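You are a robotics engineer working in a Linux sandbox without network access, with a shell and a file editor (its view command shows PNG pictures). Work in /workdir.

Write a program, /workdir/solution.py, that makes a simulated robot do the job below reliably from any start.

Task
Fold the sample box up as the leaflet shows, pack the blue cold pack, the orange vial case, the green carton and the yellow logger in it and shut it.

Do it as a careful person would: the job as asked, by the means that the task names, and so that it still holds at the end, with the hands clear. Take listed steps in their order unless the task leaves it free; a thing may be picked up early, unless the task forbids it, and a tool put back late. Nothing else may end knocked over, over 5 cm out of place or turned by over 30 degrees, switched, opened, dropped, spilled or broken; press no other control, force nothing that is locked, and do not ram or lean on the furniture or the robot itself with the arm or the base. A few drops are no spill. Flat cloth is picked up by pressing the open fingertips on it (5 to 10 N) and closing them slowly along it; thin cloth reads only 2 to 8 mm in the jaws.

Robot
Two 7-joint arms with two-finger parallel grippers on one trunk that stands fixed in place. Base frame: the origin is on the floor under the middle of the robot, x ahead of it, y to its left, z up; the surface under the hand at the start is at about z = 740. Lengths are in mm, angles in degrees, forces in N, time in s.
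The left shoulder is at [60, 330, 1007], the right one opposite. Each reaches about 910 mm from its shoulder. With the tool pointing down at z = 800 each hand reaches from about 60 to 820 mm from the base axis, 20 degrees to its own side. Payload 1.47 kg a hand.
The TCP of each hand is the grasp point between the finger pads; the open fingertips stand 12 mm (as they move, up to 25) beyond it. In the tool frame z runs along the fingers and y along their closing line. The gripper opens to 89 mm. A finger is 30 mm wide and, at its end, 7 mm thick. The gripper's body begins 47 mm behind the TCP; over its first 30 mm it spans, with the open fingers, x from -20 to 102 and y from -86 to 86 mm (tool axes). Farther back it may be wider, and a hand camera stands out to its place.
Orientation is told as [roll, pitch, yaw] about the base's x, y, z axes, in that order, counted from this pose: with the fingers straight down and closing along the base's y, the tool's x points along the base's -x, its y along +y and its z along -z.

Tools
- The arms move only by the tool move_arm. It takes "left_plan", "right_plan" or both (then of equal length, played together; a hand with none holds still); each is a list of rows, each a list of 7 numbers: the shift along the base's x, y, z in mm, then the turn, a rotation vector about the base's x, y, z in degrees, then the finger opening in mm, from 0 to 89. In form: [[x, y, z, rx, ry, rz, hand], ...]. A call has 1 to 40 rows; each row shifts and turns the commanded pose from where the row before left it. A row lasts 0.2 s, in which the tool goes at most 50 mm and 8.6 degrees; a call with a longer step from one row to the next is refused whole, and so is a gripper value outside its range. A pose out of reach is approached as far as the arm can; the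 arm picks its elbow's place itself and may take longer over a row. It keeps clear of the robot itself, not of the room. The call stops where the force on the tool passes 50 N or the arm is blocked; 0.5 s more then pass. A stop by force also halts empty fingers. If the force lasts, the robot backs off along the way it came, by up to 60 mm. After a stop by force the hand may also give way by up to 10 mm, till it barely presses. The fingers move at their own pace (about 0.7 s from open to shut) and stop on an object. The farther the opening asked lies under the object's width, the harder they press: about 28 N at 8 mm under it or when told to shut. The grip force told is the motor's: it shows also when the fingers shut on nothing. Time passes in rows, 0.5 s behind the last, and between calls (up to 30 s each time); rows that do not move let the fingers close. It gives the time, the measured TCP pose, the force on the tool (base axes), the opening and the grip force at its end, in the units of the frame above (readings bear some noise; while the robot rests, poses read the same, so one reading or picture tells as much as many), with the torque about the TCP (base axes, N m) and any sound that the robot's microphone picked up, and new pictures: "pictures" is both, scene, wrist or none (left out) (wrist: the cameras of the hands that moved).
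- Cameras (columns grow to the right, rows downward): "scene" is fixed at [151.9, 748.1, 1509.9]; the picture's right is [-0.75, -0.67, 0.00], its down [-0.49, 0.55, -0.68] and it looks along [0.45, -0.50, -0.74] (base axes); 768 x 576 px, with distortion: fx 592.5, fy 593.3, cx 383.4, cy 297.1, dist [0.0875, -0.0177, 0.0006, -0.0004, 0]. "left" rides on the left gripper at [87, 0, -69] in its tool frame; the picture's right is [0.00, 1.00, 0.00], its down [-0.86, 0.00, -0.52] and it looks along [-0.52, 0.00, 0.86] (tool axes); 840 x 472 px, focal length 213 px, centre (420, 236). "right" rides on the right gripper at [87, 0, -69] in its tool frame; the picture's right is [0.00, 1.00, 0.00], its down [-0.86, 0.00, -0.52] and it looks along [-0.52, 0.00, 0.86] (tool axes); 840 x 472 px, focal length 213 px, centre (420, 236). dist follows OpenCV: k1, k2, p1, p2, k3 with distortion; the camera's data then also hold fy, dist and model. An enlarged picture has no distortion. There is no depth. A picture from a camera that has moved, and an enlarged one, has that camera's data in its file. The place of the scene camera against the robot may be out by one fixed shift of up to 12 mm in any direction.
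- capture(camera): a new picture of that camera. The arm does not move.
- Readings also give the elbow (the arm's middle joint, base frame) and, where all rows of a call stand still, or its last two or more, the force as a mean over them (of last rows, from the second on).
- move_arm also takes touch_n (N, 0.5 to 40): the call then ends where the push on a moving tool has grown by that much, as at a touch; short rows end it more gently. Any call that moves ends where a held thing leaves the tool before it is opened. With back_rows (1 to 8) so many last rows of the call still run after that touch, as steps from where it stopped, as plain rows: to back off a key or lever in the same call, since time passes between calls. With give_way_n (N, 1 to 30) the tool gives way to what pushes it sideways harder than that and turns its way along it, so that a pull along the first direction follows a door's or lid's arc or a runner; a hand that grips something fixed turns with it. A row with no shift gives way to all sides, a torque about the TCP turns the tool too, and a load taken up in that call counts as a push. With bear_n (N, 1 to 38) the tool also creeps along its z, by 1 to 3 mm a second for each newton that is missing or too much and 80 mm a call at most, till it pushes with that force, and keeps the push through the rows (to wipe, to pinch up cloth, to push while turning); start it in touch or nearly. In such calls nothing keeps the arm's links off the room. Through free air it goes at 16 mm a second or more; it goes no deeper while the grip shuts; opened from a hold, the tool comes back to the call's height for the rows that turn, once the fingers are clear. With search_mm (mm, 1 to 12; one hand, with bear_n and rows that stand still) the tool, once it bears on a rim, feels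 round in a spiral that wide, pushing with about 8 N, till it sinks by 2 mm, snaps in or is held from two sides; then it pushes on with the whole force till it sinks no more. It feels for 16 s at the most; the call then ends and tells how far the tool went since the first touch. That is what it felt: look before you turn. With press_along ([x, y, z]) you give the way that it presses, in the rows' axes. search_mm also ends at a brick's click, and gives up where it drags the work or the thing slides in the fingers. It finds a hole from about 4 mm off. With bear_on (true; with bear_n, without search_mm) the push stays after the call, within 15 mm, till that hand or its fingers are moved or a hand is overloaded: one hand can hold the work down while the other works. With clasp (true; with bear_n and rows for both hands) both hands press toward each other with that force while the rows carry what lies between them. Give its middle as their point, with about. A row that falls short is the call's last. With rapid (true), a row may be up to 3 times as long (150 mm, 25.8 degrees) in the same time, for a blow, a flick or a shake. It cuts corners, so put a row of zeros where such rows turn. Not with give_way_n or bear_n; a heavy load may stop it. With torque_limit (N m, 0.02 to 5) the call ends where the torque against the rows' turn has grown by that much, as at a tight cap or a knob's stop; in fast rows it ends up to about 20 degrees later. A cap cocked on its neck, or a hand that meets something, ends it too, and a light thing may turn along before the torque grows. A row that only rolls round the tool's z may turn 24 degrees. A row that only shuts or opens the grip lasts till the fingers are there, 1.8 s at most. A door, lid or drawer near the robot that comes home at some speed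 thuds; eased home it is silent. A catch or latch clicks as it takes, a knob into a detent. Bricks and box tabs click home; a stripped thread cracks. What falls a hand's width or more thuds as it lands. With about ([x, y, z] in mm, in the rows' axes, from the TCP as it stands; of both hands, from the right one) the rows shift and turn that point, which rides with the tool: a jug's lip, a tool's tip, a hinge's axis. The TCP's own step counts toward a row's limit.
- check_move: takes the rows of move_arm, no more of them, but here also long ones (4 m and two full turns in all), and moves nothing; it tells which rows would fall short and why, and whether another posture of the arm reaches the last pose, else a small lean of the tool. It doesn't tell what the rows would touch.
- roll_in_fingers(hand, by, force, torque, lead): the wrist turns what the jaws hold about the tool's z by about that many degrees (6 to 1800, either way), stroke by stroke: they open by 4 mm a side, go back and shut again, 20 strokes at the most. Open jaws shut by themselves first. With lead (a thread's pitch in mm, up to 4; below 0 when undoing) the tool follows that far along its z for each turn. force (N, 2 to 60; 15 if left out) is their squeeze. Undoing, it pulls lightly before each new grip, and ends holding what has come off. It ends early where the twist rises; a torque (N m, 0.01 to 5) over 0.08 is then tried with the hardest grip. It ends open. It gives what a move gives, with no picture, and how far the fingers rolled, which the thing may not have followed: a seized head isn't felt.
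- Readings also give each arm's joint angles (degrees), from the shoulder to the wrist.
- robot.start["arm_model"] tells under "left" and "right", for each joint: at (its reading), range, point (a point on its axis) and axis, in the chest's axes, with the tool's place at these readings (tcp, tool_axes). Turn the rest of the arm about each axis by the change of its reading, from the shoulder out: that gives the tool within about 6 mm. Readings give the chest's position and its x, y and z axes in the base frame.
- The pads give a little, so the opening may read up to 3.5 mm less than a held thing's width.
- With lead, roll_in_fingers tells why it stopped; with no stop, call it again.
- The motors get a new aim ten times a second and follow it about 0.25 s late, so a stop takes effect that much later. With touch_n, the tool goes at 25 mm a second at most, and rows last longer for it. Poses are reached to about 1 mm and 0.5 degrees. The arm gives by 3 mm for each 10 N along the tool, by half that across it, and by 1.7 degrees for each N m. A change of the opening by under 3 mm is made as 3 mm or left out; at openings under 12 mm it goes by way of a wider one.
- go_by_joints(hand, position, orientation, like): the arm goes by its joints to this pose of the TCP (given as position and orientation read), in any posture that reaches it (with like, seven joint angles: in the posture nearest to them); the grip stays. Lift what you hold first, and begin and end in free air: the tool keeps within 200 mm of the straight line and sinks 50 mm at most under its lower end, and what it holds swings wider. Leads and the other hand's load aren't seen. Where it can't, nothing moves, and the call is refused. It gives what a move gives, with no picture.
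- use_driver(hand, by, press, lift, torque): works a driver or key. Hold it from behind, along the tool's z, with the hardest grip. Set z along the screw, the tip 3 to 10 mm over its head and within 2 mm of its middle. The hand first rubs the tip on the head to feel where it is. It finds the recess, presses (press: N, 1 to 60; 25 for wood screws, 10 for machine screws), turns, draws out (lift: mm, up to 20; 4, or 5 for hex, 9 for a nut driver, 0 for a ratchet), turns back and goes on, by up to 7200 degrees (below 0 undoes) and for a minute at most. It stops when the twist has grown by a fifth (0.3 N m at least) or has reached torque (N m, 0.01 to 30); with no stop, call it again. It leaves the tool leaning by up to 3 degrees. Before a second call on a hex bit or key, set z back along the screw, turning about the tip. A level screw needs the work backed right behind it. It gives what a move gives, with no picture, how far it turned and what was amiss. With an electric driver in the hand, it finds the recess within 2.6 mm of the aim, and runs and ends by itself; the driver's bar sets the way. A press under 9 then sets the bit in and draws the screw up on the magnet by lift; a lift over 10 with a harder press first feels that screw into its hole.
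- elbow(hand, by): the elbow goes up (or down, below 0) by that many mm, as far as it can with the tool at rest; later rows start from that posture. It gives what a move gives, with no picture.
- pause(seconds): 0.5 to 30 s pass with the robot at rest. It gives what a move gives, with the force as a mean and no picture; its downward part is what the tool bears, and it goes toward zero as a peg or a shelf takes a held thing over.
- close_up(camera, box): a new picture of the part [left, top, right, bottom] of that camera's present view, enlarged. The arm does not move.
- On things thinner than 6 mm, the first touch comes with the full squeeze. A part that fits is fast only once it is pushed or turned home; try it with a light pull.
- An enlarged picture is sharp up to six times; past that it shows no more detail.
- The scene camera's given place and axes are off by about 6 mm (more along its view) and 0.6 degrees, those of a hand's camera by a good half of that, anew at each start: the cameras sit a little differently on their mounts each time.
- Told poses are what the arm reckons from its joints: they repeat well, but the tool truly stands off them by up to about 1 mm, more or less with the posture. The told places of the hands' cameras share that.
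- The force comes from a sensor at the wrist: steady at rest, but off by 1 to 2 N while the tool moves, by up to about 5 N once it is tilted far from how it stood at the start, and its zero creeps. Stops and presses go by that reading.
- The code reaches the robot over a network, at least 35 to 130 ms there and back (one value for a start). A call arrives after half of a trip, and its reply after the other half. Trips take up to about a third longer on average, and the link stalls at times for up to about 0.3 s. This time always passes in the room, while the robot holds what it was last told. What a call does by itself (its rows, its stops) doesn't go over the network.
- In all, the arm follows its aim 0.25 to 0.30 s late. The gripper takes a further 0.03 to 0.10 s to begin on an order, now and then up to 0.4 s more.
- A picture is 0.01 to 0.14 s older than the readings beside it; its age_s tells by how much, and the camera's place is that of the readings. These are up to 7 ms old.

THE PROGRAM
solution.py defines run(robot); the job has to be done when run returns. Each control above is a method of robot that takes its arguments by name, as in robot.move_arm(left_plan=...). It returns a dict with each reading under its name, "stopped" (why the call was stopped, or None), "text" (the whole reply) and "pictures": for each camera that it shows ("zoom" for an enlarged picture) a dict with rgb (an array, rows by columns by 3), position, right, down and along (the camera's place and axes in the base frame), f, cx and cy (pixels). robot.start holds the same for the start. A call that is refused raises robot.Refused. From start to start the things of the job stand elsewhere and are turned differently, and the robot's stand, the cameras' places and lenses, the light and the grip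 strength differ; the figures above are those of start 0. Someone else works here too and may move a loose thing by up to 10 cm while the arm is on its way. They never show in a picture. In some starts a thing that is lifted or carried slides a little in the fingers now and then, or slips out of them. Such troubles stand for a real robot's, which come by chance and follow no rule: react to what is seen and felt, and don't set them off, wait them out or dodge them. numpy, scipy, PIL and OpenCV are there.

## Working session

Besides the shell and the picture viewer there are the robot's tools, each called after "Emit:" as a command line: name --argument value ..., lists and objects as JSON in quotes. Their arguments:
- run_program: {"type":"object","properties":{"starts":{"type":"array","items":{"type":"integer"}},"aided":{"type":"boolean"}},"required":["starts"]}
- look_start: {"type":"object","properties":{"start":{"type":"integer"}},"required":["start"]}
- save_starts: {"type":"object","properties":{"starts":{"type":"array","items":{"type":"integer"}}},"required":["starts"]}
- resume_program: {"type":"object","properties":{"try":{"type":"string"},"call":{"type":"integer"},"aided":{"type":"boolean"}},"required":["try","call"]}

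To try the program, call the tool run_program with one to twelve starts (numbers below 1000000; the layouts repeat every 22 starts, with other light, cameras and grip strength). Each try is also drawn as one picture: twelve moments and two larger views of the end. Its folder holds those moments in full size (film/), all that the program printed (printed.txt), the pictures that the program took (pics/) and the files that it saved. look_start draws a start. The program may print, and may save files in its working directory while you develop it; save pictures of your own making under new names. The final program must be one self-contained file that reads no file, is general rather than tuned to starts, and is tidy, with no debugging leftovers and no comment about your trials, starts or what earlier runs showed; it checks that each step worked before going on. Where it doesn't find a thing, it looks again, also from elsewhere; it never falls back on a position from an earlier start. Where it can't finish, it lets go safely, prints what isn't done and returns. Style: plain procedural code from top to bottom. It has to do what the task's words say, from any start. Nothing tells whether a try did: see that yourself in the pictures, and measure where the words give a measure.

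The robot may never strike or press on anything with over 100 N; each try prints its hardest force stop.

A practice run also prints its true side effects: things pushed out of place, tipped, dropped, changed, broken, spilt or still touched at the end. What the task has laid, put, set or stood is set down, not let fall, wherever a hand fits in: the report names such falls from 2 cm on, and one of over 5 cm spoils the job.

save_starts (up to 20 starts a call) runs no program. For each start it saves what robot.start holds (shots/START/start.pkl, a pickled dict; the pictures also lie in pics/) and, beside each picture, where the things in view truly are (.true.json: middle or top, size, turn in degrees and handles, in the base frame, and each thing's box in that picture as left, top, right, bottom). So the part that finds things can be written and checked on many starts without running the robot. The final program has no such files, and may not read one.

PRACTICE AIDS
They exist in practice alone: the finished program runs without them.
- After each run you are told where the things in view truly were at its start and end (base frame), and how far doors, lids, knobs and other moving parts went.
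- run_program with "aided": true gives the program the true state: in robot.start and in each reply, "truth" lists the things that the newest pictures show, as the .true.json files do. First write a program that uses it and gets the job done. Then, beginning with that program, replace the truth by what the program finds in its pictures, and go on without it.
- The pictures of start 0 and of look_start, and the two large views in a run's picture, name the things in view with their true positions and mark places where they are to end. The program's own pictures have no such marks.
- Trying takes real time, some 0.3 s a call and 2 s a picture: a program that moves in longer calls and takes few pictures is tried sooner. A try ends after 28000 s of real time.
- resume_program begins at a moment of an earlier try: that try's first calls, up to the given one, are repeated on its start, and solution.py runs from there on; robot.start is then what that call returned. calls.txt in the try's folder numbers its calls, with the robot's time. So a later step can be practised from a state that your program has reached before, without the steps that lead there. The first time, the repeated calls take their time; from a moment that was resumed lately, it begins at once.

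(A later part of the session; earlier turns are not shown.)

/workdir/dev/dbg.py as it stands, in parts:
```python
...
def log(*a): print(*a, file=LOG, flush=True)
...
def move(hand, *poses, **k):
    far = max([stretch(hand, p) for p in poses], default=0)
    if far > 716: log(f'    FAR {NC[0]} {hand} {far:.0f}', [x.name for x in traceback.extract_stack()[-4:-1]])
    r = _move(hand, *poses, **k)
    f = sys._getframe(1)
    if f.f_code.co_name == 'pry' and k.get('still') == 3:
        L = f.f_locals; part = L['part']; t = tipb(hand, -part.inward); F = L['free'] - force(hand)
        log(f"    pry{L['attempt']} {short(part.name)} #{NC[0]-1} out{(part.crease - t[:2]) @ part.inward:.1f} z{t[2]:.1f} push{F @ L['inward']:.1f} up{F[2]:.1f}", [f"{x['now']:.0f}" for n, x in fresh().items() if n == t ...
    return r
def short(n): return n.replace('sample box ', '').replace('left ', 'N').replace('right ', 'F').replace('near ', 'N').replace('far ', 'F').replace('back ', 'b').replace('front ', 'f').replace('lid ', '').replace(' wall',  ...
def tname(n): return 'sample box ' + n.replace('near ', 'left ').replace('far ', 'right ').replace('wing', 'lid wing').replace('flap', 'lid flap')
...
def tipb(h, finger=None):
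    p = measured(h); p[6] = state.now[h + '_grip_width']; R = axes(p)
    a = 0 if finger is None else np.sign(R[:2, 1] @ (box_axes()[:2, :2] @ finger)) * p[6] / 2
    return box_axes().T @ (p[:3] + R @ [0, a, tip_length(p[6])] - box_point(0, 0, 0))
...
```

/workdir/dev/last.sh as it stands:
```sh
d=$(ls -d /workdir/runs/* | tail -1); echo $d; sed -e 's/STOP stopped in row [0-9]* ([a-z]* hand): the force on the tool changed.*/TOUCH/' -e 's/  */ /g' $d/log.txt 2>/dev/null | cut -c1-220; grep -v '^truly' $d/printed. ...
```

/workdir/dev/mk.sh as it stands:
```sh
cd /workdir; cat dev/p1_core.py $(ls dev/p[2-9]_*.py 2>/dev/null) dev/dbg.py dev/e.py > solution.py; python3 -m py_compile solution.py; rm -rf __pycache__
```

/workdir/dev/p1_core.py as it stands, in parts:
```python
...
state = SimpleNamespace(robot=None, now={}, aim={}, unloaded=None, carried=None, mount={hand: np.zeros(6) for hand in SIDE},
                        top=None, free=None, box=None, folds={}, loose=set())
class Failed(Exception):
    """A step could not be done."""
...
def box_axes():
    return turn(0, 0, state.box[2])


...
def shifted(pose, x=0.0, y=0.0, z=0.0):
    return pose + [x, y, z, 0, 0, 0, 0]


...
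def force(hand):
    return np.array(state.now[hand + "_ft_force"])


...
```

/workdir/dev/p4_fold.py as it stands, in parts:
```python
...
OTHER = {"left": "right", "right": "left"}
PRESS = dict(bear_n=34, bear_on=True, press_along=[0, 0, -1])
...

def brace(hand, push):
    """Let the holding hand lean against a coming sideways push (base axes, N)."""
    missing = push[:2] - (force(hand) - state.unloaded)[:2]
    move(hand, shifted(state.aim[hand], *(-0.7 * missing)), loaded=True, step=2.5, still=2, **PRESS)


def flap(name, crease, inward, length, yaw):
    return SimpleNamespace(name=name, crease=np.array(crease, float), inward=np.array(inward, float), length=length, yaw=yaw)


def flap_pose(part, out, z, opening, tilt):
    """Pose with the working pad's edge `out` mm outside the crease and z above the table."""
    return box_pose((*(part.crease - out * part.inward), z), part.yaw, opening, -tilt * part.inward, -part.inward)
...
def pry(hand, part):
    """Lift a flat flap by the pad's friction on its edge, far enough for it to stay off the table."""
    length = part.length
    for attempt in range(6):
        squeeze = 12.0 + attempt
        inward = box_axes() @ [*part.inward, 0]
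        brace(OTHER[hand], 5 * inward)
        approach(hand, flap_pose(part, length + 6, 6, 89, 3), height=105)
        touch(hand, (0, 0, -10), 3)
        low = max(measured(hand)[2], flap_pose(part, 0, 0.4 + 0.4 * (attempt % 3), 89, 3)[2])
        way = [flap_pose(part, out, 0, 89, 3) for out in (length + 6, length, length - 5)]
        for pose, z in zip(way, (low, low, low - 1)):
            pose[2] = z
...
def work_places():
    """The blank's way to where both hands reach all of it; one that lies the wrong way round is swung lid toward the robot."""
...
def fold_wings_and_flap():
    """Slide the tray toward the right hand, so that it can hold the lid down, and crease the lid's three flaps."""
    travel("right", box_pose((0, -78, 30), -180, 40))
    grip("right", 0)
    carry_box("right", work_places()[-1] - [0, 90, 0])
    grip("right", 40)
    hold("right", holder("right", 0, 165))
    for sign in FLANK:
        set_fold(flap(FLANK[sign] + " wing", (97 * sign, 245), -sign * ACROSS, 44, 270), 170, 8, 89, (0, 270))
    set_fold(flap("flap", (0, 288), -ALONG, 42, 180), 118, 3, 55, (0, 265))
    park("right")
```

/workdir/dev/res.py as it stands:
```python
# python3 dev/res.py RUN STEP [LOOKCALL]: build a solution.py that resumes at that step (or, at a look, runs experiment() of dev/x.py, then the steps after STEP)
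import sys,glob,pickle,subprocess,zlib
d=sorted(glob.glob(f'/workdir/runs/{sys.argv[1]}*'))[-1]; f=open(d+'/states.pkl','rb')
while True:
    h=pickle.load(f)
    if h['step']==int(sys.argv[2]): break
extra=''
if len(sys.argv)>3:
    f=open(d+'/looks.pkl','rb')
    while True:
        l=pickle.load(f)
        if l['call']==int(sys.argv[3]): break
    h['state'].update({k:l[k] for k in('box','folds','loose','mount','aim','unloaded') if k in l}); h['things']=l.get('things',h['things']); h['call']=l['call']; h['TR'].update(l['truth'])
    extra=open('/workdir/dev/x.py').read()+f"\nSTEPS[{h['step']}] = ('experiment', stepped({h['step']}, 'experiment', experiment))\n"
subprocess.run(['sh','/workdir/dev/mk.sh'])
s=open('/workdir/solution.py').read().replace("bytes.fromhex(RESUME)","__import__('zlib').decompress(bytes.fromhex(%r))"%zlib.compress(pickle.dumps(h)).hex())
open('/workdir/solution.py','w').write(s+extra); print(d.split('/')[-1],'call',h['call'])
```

View /workdir/tmp/a.png

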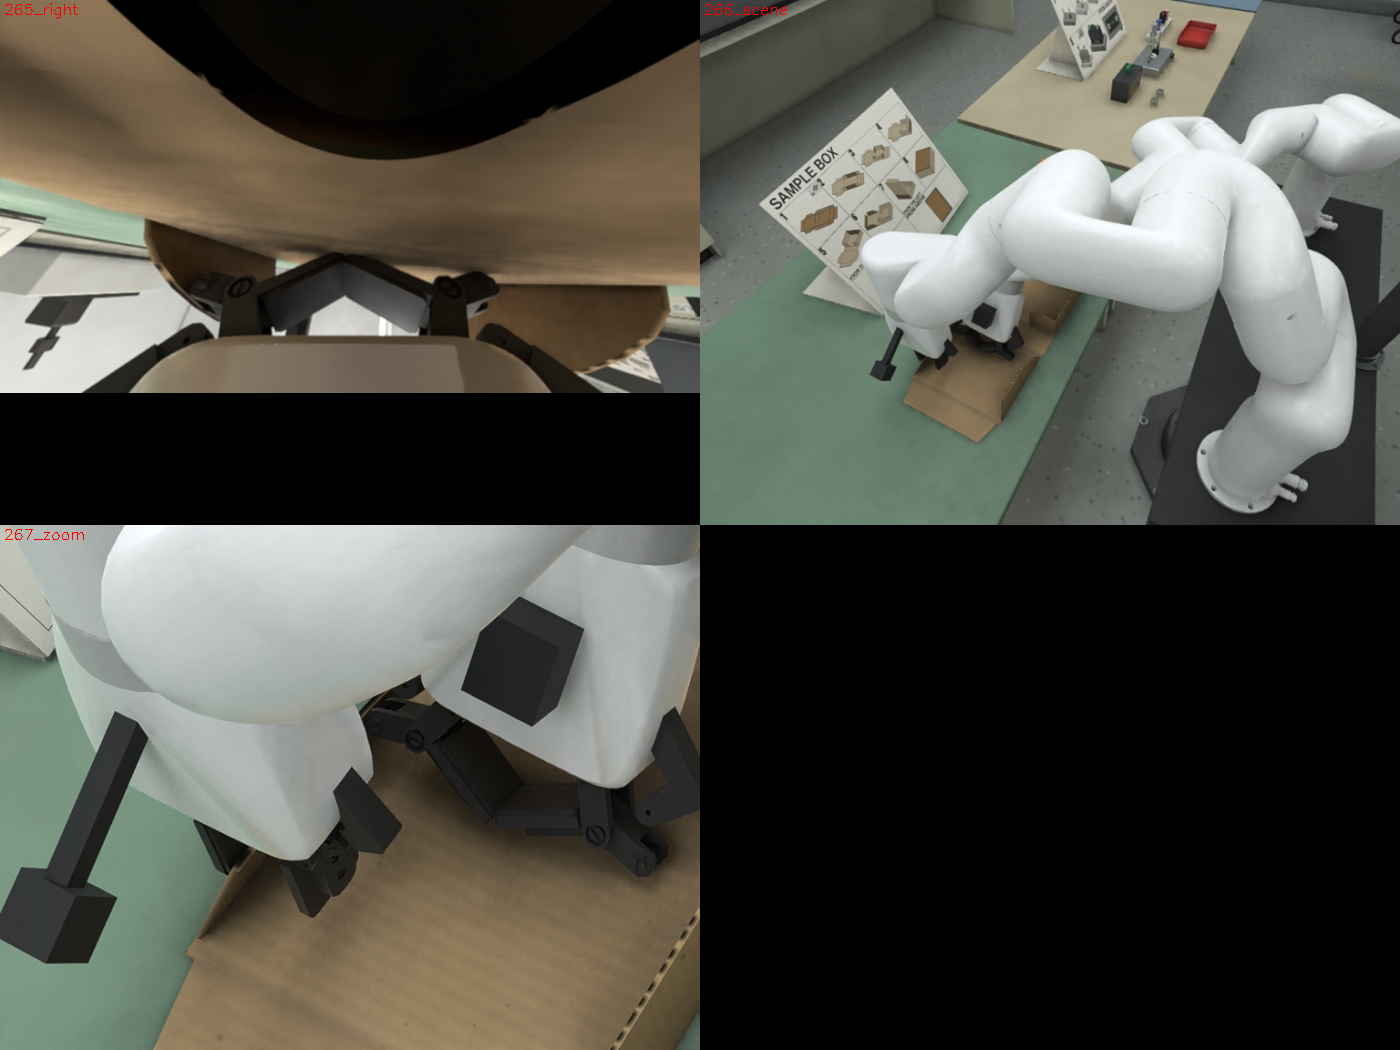

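```bash
cd /workdir
python3 - <<'E'
s=open('dev/p4_fold.py').read()
old=s[s.index("def brace("):s.index("def flap(")]
new='''def brace(hand, push):
    """Let the holding hand lean against a coming sideways push (base axes, N)."""
    for _ in range(4):
        missing = push[:2] - (force(hand) - state.unloaded)[:2]
        size = np.linalg.norm(missing)
        if size < 2.5:
            return
        if move(hand, shifted(state.aim[hand], *(-0.7 * missing * min(1, 7 / size))), loaded=True, step=2.5, still=2, **PRESS):
            move(hand, still=5, **PRESS)


'''
s=s.replace(old,new).replace("squeeze = 12.0 + attempt","squeeze = 14.0 + 0.6 * attempt").replace("work_places()[-1] - [0, 90, 0]","work_places()[-1] - [0, 120, 0]")
open('dev/p4_fold.py','w').write(s)
s=open('dev/dbg.py').read()
s=s.replace("    return r\ndef short","""    if VERBOSE and (k.get('bear_on') or f.f_code.co_name == 'pry' and k.get('still') == 3):
        h = hand if k.get('bear_on') else OTHER[hand]
        log(f"      {f.f_code.co_name} holder tip{tipb(h)} F{box_axes().T @ (force(h) - state.unloaded)} g{state.now[h + '_grip_width']:.0f}")
    return r
VERBOSE = False
def short""")
open('dev/dbg.py','w').write(s)
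E
cat > dev/x.py <<'E'
VERBOSE = True
def experiment():
    fold_wings_and_flap()
    raise Failed('end')
E
python3 dev/res.py 047_start9 6 147
```

```text
047_start9 call 147
```

Emit:
resume_program --try "047_start9" --call 147 --aided true

```text
start 9: the program ran to its end; ended at 536 s after 67 calls; force stops 0; side effects: none; picture: runs/049_start9/film.png
truly, at the start (base frame, mm): sample box middle [533.0, 197.0, 741.0], turned 3.0 degrees; blue cold pack middle [535.0, -140.0, 750.0], turned 177.0 degrees; sample box inside top [533.0, 199.0, 743.0], turned 3.0 degrees; orange vial case middle [677.0, -252.0, 751.0], turned -3.0 degrees; green carton middle [734.0, -71.0, 751.0], turned 94.0 degrees; yellow logger middle [482.0, -61.0, 749.0], turned -122.0 degrees; sample box left side middle [405.0, 190.0, 741.0], turned to 0.0 degrees (shut 90.0, open 0.0); sample box left front ear middle [411.0, 83.0, 741.0], turned to -0.0 degrees (shut 90.0, open 0.0); sample box left back ear middle [399.0, 297.0, 741.0], turned to 0.0 degrees (shut 90.0, open 0.0); sample box front wall middle [539.0, 89.0, 741.0], turned to -0.0 degrees (shut 90.0, open 0.0); sample box wall top middle [541.0, 59.0, 741.0], turned to -0.0 degrees (shut 90.0, open 0.0); sample box back wall middle [527.0, 305.0, 741.0], turned to -0.0 degrees (shut 90.0, open 0.0); sample box inner wall middle [542.0, 30.0, 741.0], turned to -0.0 degrees (shut 90.0, open 0.0); sample box left lid wing middle [404.0, 405.0, 741.0], turned to 0.0 degrees (shut 90.0, open 0.0); sample box right side middle [661.0, 204.0, 741.0], turned to 0.0 degrees (shut 90.0, open 0.0); sample box right front ear middle [667.0, 97.0, 741.0], turned to -0.0 degrees (shut 90.0, open 0.0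)
truly, at the end (base frame, mm): sample box middle [517.0, 111.0, 742.0], turned 0.0 degrees; sample box inside top [517.0, 112.0, 743.0], turned 0.0 degrees; yellow logger middle [482.0, -61.0, 749.0], turned -122.0 degrees; sample box lid middle [515.0, 322.0, 741.0], turned to 0.0 degrees (shut 90.0, open 0.0); sample box right back ear middle [589.0, 189.0, 768.0], turned to 90.9 degrees (shut 90.0, open 0.0); sample box back wall middle [516.0, 219.0, 742.0], turned to -0.0 degrees (shut 90.0, open 0.0); sample box right lid wing middle [615.0, 326.0, 762.0], turned to 82.9 degrees (shut 90.0, open 0.0); sample box left back ear middle [444.0, 188.0, 768.0], turned to 89.7 degrees (shut 90.0, open 0.0); sample box left lid wing middle [422.0, 324.0, 762.0], turned to 100.1 degrees (shut 90.0, open 0.0); sample box lid flap middle [515.0, 420.0, 742.0], turned to 0.1 degrees (shut 90.0, open 0.0); sample box right side middle [619.0, 111.0, 768.0], turned to 89.3 degrees (shut 90.0, open 0.0); sample box left side middle [415.0, 110.0, 768.0], turned to 90.5 degrees (shut 90.0, open 0.0); sample box wall top middle [517.0, 32.0, 795.0], turned to 90.4 degrees (shut 90.0, open 0.0); sample box inner wall middle [517.0, 36.0, 768.0], turned to 88.8 degrees (shut 90.0, open 0.0); sample box front wall middle [517.0, 29.0, 768.0], turned to 89.5 degrees (shut 90.0, open 0.0); leaflet middle [904.0, 147.0, 873.0], turned -83.0 degrees
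truly, parts that move: sample box left side turns from 90 (shut) to 0 (open) degrees: 0 at the start, 0 to 155.5 on the way, 90.5 at the end; sample box left front ear turns from 90 (shut) to 0 (open) degrees: -0 at the start, -60.9 to 160.4 on the way, 89.6 at the end; sample box left back ear turns from 90 (shut) to 0 (open) degrees: 0 at the start, -60.9 to 156.9 on the way, 89.7 at the end; sample box front wall turns from 90 (shut) to 0 (open) degrees: -0 at the start, -0 to 90.6 on the way, 89.5 at the end; sample box wall top turns from 90 (shut) to 0 (open) degrees: -0 at the start, -1.3 to 98.2 on the way, 90.4 at the end; sample box back wall turns from 90 (shut) to 0 (open) degrees: -0 at the start, -0.1 to 0.2 on the way, -0 at the end; sample box inner wall turns from 90 (shut) to 0 (open) degrees: -0 at the start, -1 to 104.6 on the way, 88.8 at the end; sample box left lid wing turns from 90 (shut) to 0 (open) degrees: 0 at the start, 0 to 167.8 on the way, 100.1 at the end
Stopped: the far wing keeps springing back. Not done: experiment; raise the back wall; pack the things; shut the lid.
```

```bash
cd /workdir && sh dev/last.sh | sed -e 's/f90 inner.*fE90 N/N/' | cut -c1-130
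```

```text
/workdir/runs/049_start9
 look#153 r ok n193/203 a[0 0] err[-0.1 0.4 -0.1] 
 hold holder tip[ 3. 168. 9.5] F[-6.7 -7.9 28.2] g53
#156 t343 hold r tip[ 3. 168. 9.5] F[-6.5 -7.4 28.7] g53 NS90 FbE91 FfE90 FS89 top90
 brace holder tip[ 1.9 168. 9.4] F[-4.5 -5.7 32.6] g54
 STOP 158 stopped in row 4 (right hand): the arm was blocked; the commanded pose is now the measured one
 brace holder tip[ 0.9 167.9 10.6] F[-0.2 -0.9 1.8] g50
 STOP 159 stopped in row 1 (right hand): the held thing left the tool; the commanded pose is now the measured one
 move holder tip[ 2.9 172.5 9.3] F[-7.6 -7.8 30.2] g54
 brace holder tip[ 2.9 172.5 9.3] F[-7.6 -7.8 30.2] g54
 brace holder tip[ 1.9 172.8 9.3] F[-4.3 -3.2 31.5] g54
 STOP 162 stopped in row 4 (right hand): the arm was blocked; the commanded pose is now the measured one
 brace holder tip[ -0.1 173.2 10.1] F[-0.7 -1.4 2.9] g50
 STOP 163 stopped in row 1 (right hand): the held thing left the tool; the commanded pose is now the measured one
 move holder tip[ 3. 178.2 8.6] F[-7.5 -8.3 30. ] g55
 brace holder tip[ 3. 178.2 8.6] F[-7.5 -8.3 30. ] g55
 look#166 l ok n254/261 a[0 0] err[-0.8 2.3 0. ] 
 pry0 NW #169 out43.9 z0.4 push7.9 up-6.4 ['0']
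 pry holder tip[ 7. 167.1 4.1] F[ 8.3 2.2 30.9] g57
 pry0 NW #170 out35.1 z25.5 push15.3 up-4.9 ['34']
 pry holder tip[ 7.5 166.9 3.9] F[ 8.6 2. 31. ] g57
#171 t369 pry NW l tip[-112.5 243.6 28.7] F[ 0.3 -0.2 0. ] g88 NW12 NS90 FbE91 FfE90 FS89 top90
#172 t376 push_up NW l tip[-52.4 245.3 11.1] F[-1.6 -0.2 3.5] g30 NW167 NS90 FbE91 FfE90 FS89 top90
 look#176 l ok n161/179 a[0 0] err[-0.6 3.3 -0.4] NW102/100
 brace holder tip[ 8.5 177.2 -17.4] F[-7.3 -6.5 30.9] g70
 brace holder tip[ 8.6 177.1 -16.8] F[-2.9 3.6 32.2] g70
 brace holder tip[ 9.2 177.2 -17.1] F[-6.3 -3.2 34.1] g72
 brace holder tip[ 9.3 177. -16.6] F[-2.4 3.4 32.3] g71
 look#182 l ok n218/233 a[234 0] err[-0.3 2.3 -0.1] NW103/100
 pry0 FW #185 out43.9 z1.9 push11.4 up1.9 ['2']
 pry holder tip[ 7. 176.1 -16.8] F[-2.9 2.9 32.7] g71
 pry0 FW #186 out32.4 z30.1 push9.5 up-0.5 ['41']
 pry holder tip[ 6.6 176. -16.8] F[-3.5 2.7 32.8] g71
#187 t406 pry FW l tip[113.1 244.7 28.4] F[ 0.2 -0.7 0. ] g88 NW100 NS90 FbE91 FfE90 FW17 FS89 top90
#188 t414 push_up FW l tip[ 62.8 244.2 22.4] F[ 6.6 -0.2 15.9] g32 NW100 NS90 FbE91 FfE90 FW135 FS89 top90
 look#192 l ok n145/178 a[0 0] err[0.4 3.4 0.1] FW82/80 NW102/100
#194 t437 push_up FW l tip[ 62.8 244.8 23.1] F[ 7.6 -0.3 17. ] g32 NW100 NS90 FbE91 FfE90 FW136 FS89 top90
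 look#198 l ok n145/175 a[0 0] err[0.9 3.3 0.2] FW84/82 NW102/100
#200 t463 push_up FW l tip[ 62.3 244.4 22.3] F[ 8.2 -0.8 18.1] g32 NW100 NS90 FbE91 FfE90 FW138 FS89 top90
 look#204 l ok n146/176 a[0 0] err[0.8 3.3 0.1] FW84/83 NW102/100
#206 t495 push_up FW l tip[ 62.5 244.9 22.3] F[ 8.2 -0.9 16.5] g32 NW100 NS90 FbE91 FfE90 FW137 FS89 top90
 look#210 l ok n149/177 a[0 0] err[ 1.7 3.6 -0.1] FW84/83 NW102/100
FAILED set_fold:809 < fold_wings_and_flap:958 < experiment:1196 the far wing keeps springing back
Stopped: the far wing keeps springing back. Not done: experiment; raise the back wall; pack the things; shut the lid.
```

```bash
cd /workdir && wc -l dev/*.py
```

```text
  103 dev/dbg.py
    9 dev/e.py
   21 dev/e_lid033.py
   37 dev/geo.py
  104 dev/lib0.py
   13 dev/mont.py
   40 dev/off.py
   50 dev/old_lid.py
   31 dev/old_pack.py
  168 dev/old_steps.py
  215 dev/p1_core.py
  350 dev/p2_vision.py
  127 dev/p3_things.py
  268 dev/p4_fold.py
   84 dev/p5_lid.py
   37 dev/p6_run.py
   23 dev/rect.py
    9 dev/redo.py
   17 dev/res.py
   12 dev/v.py
    4 dev/x.py
 1722 total
```

```bash
cd /workdir && cat dev/p1_core.py
```

```text
"""Fold the sample box, pack its four things and shut it.

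Box frame: u across the blank, v toward the lid, z up from the table; origin in the middle of the base.
A pose is (x, y, z, yaw, lean_x, lean_y, opening); the lean tells where the wrist stands off the vertical.
"""
import re
from types import SimpleNamespace

import cv2
import numpy as np
from scipy.optimize import least_squares
from scipy.spatial.transform import Rotation

DOWN = np.diag([-1.0, 1.0, -1.0])
SIDE = {"left": 1, "right": -1}
SHOULDER = {"left": np.array([60.0, 330.0]), "right": np.array([60.0, -330.0])}

CAMERA_OUT = {"left": 270, "right": -270}  # yaw that turns a hand's camera away from the other hand
PARKING = {"left": (450.0, 500.0), "right": (480.0, -150.0)}
REACH = 708.0  # mm from shoulder to wrist that the arm is asked for at most
TABLE = 740.0

state = SimpleNamespace(robot=None, now={}, aim={}, unloaded=None, carried=None, mount={hand: np.zeros(6) for hand in SIDE},
                        top=None, free=None, box=None, folds={}, loose=set())


class Failed(Exception):
    """A step could not be done."""


# ---------------------------------------------------------------- geometry

def turn(x, y, z):
    return Rotation.from_rotvec([x, y, z], degrees=True).as_matrix()


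def unit(angle):
    return np.array([np.cos(np.radians(angle)), np.sin(np.radians(angle))])


def heading(vector):
    return np.degrees(np.arctan2(vector[1], vector[0]))


def wrap(angle, period=360):
    return (angle + period / 2) % period - period / 2


def axes(pose):
    return turn(-pose[5], pose[4], 0) @ turn(0, 0, pose[3]) @ DOWN


def tip_length(opening):
    return np.interp(opening, [0, 20, 45, 60, 70, 89], [25, 25, 23, 20.5, 18, 12])


def tip_pose(point, yaw, opening, lean=(0, 0), finger=None):
    """Pose with the fingertips' middle at point, or the pad edge of the finger lying toward `finger`."""
    pose = np.array([0, 0, 0, yaw, *lean, opening], float)
    tool = axes(pose)
    across = 0 if finger is None else np.sign(tool[:2, 1] @ finger) * opening / 2
    pose[:3] = point - tool @ [0, across, tip_length(opening)]
    return pose


def box_axes():
    return turn(0, 0, state.box[2])


def box_point(u, v, z):
    return np.array([*state.box[:2], TABLE]) + box_axes() @ [u, v, z]


def box_pose(point, yaw, opening, lean=(0, 0), finger=None):
    """tip_pose with everything given in the box frame."""
    flat = box_axes()[:2, :2]
    return tip_pose(box_point(*point), yaw + state.box[2], opening, flat @ lean,
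                    None if finger is None else flat @ finger)


def shifted(pose, x=0.0, y=0.0, z=0.0):
    return pose + [x, y, z, 0, 0, 0, 0]


def opened(pose, opening):
    return np.array([*pose[:6], opening])


def at_least(pose, height):
    return shifted(pose, z=max(0.0, TABLE + height - pose[2]))


def carried_along(pose, was, now):
    """The pose that stands to the box at `now` as this one did at `was`."""
    spin = turn(0, 0, now[2] - was[2])[:2, :2]
    return np.array([*(spin @ (pose[:2] - was[:2]) + now[:2]), pose[2], pose[3] + now[2] - was[2], *(spin @ pose[4:6]), pose[6]])


def stretch(hand, pose):
    """How far the wrist stands from the shoulder."""
    return np.linalg.norm(pose[:3] - 272 * axes(pose)[:, 2] - [*SHOULDER[hand], 1007])


def within_reach(hand, pose):
    """The pose, leant about its fingertips toward the shoulder if the arm is too short for it."""
    tip = pose[:3] + tip_length(pose[6]) * axes(pose)[:, 2]
    toward = unit(heading(SHOULDER[hand] - pose[:2]))
    for extra in range(30):
        leant = tip_pose(tip, pose[3], pose[6], pose[4:6] + extra * toward)
        if stretch(hand, leant) < REACH + 8:
            break
    return leant


# ---------------------------------------------------------------- moving

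def note(reply):
    state.now.update(reply)
    return reply


def measured(hand):
    """The hand's pose as read; its yaw is counted on as the wrist is wound."""
    position = np.array(state.now[hand + "_position"])
    tool = Rotation.from_euler("xyz", state.now[hand + "_orientation"], degrees=True).as_matrix()
    lean = np.degrees(np.arccos(min(1, tool[2, 2]))) * unit(heading(tool[:2, 2]))
    yaw = heading((turn(lean[1], -lean[0], 0) @ tool)[:2, 0])
    wound = SIDE[hand] * (state.now[hand + "_joint angles"][6] + 180) + heading(position[:2] - SHOULDER[hand])
    opening = state.aim[hand][6] if hand in state.aim else round(state.now[hand + "_grip_width"])
    return np.array([*position, wound + wrap(yaw - wound), *lean, opening])


def force(hand):
    return np.array(state.now[hand + "_ft_force"])


def move(hand, *poses, step=45.0, loaded=False, still=0, **options):
    """Go through the poses; returns why the arm stopped early, if it did.

    With loaded, the way starts at the last aim, so that a push is kept up. The robot also halts
    when card that was only pressed or pushed leaves the fingers; from there the way is taken up again.
    """
    last = state.aim[hand] if loaded else measured(hand)
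    poses = [within_reach(hand, pose) for pose in poses]
    rows, ahead = [], []
    for index, pose in enumerate(poses):
        change = pose - last
        swing = abs(change[3]) + np.hypot(*change[4:6])
        count = int(max(1, np.ceil(np.linalg.norm(change[:3]) / step), np.ceil(swing / 8)))
        for goal in np.linspace(last, pose, count + 1)[1:]:
            spin = Rotation.from_matrix(axes(goal) @ axes(last).T).as_rotvec(degrees=True)
            rows.append([*map(float, goal[:3] - last[:3]), *map(float, spin), float(pose[6])])
            ahead.append(poses[index:])
            last = goal
    rows += [[0.0] * 6 + [float(last[6])]] * still
    state.aim[hand] = last
    for first in range(0, len(rows), 40):
        reply = note(state.robot.move_arm(**{hand + "_plan": rows[first:first + 40]}, **options))
        why = reply["stopped"] or ("out of reach" if "out of reach" in reply["text"] else None)
        if why:
            state.aim[hand] = measured(hand)
            row = re.search(r"row (\d+)", why)
            if row and "held thing" in why and state.carried is None:
                rest = ahead[first + int(row[1]) - 1:]
                return move(hand, *(rest[0] if rest else [last]), step=step, still=still, **options)
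            return why
    return None


def touch(hand, way, newtons=2.0, step=1.5):
    """Creep along way until the tool meets something; tells whether it did."""
    return move(hand, shifted(measured(hand), *way), step=step, touch_n=newtons) is not None


def grip(hand, opening, loaded=False):
    move(hand, opened(state.aim[hand] if loaded else measured(hand), opening), loaded=loaded)


def glide(hand, *poses, **options):
    """A move through free air."""
    if move(hand, *poses, **options):
        raise Failed("the %s arm was stopped on its way" % hand)


def rise(hand, height):
    glide(hand, at_least(measured(hand), height))


def travel(hand, pose, height=110.0):
    """Go up, over and down to the pose."""
    start = measured(hand)
    height = max(height, min(start[2], pose[2]) - TABLE)
    way = [opened(at_least(start, height), start[6])] if start[2] < TABLE + height - 1 else []
    way += [at_least(pose, height)] if pose[2] < TABLE + height - 1 else []
    glide(hand, *way, pose)


def park(hand):
    pose = measured(hand)
    travel(hand, tip_pose(np.array([*PARKING[hand], TABLE + 200]), pose[3], pose[6]), height=130)


def unfold_arm(hand, pose):
    """Bring the arm to a pose in free air, elbow up and in line with the hand."""
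    bearing = heading(pose[:2] - SHOULDER[hand])
    like = [-SIDE[hand] * bearing, 20, 0, 100, 0, 60, SIDE[hand] * (pose[3] - bearing) - 180]
    orientation = Rotation.from_matrix(axes(pose) @ DOWN).as_euler("xyz", degrees=True)
    note(state.robot.go_by_joints(hand=hand, position=pose[:3].tolist(), orientation=orientation.tolist(),
                                  like=[float(angle) for angle in like]))
    state.aim[hand] = measured(hand)


def wait(seconds):
    note(state.robot.pause(seconds=seconds))
```

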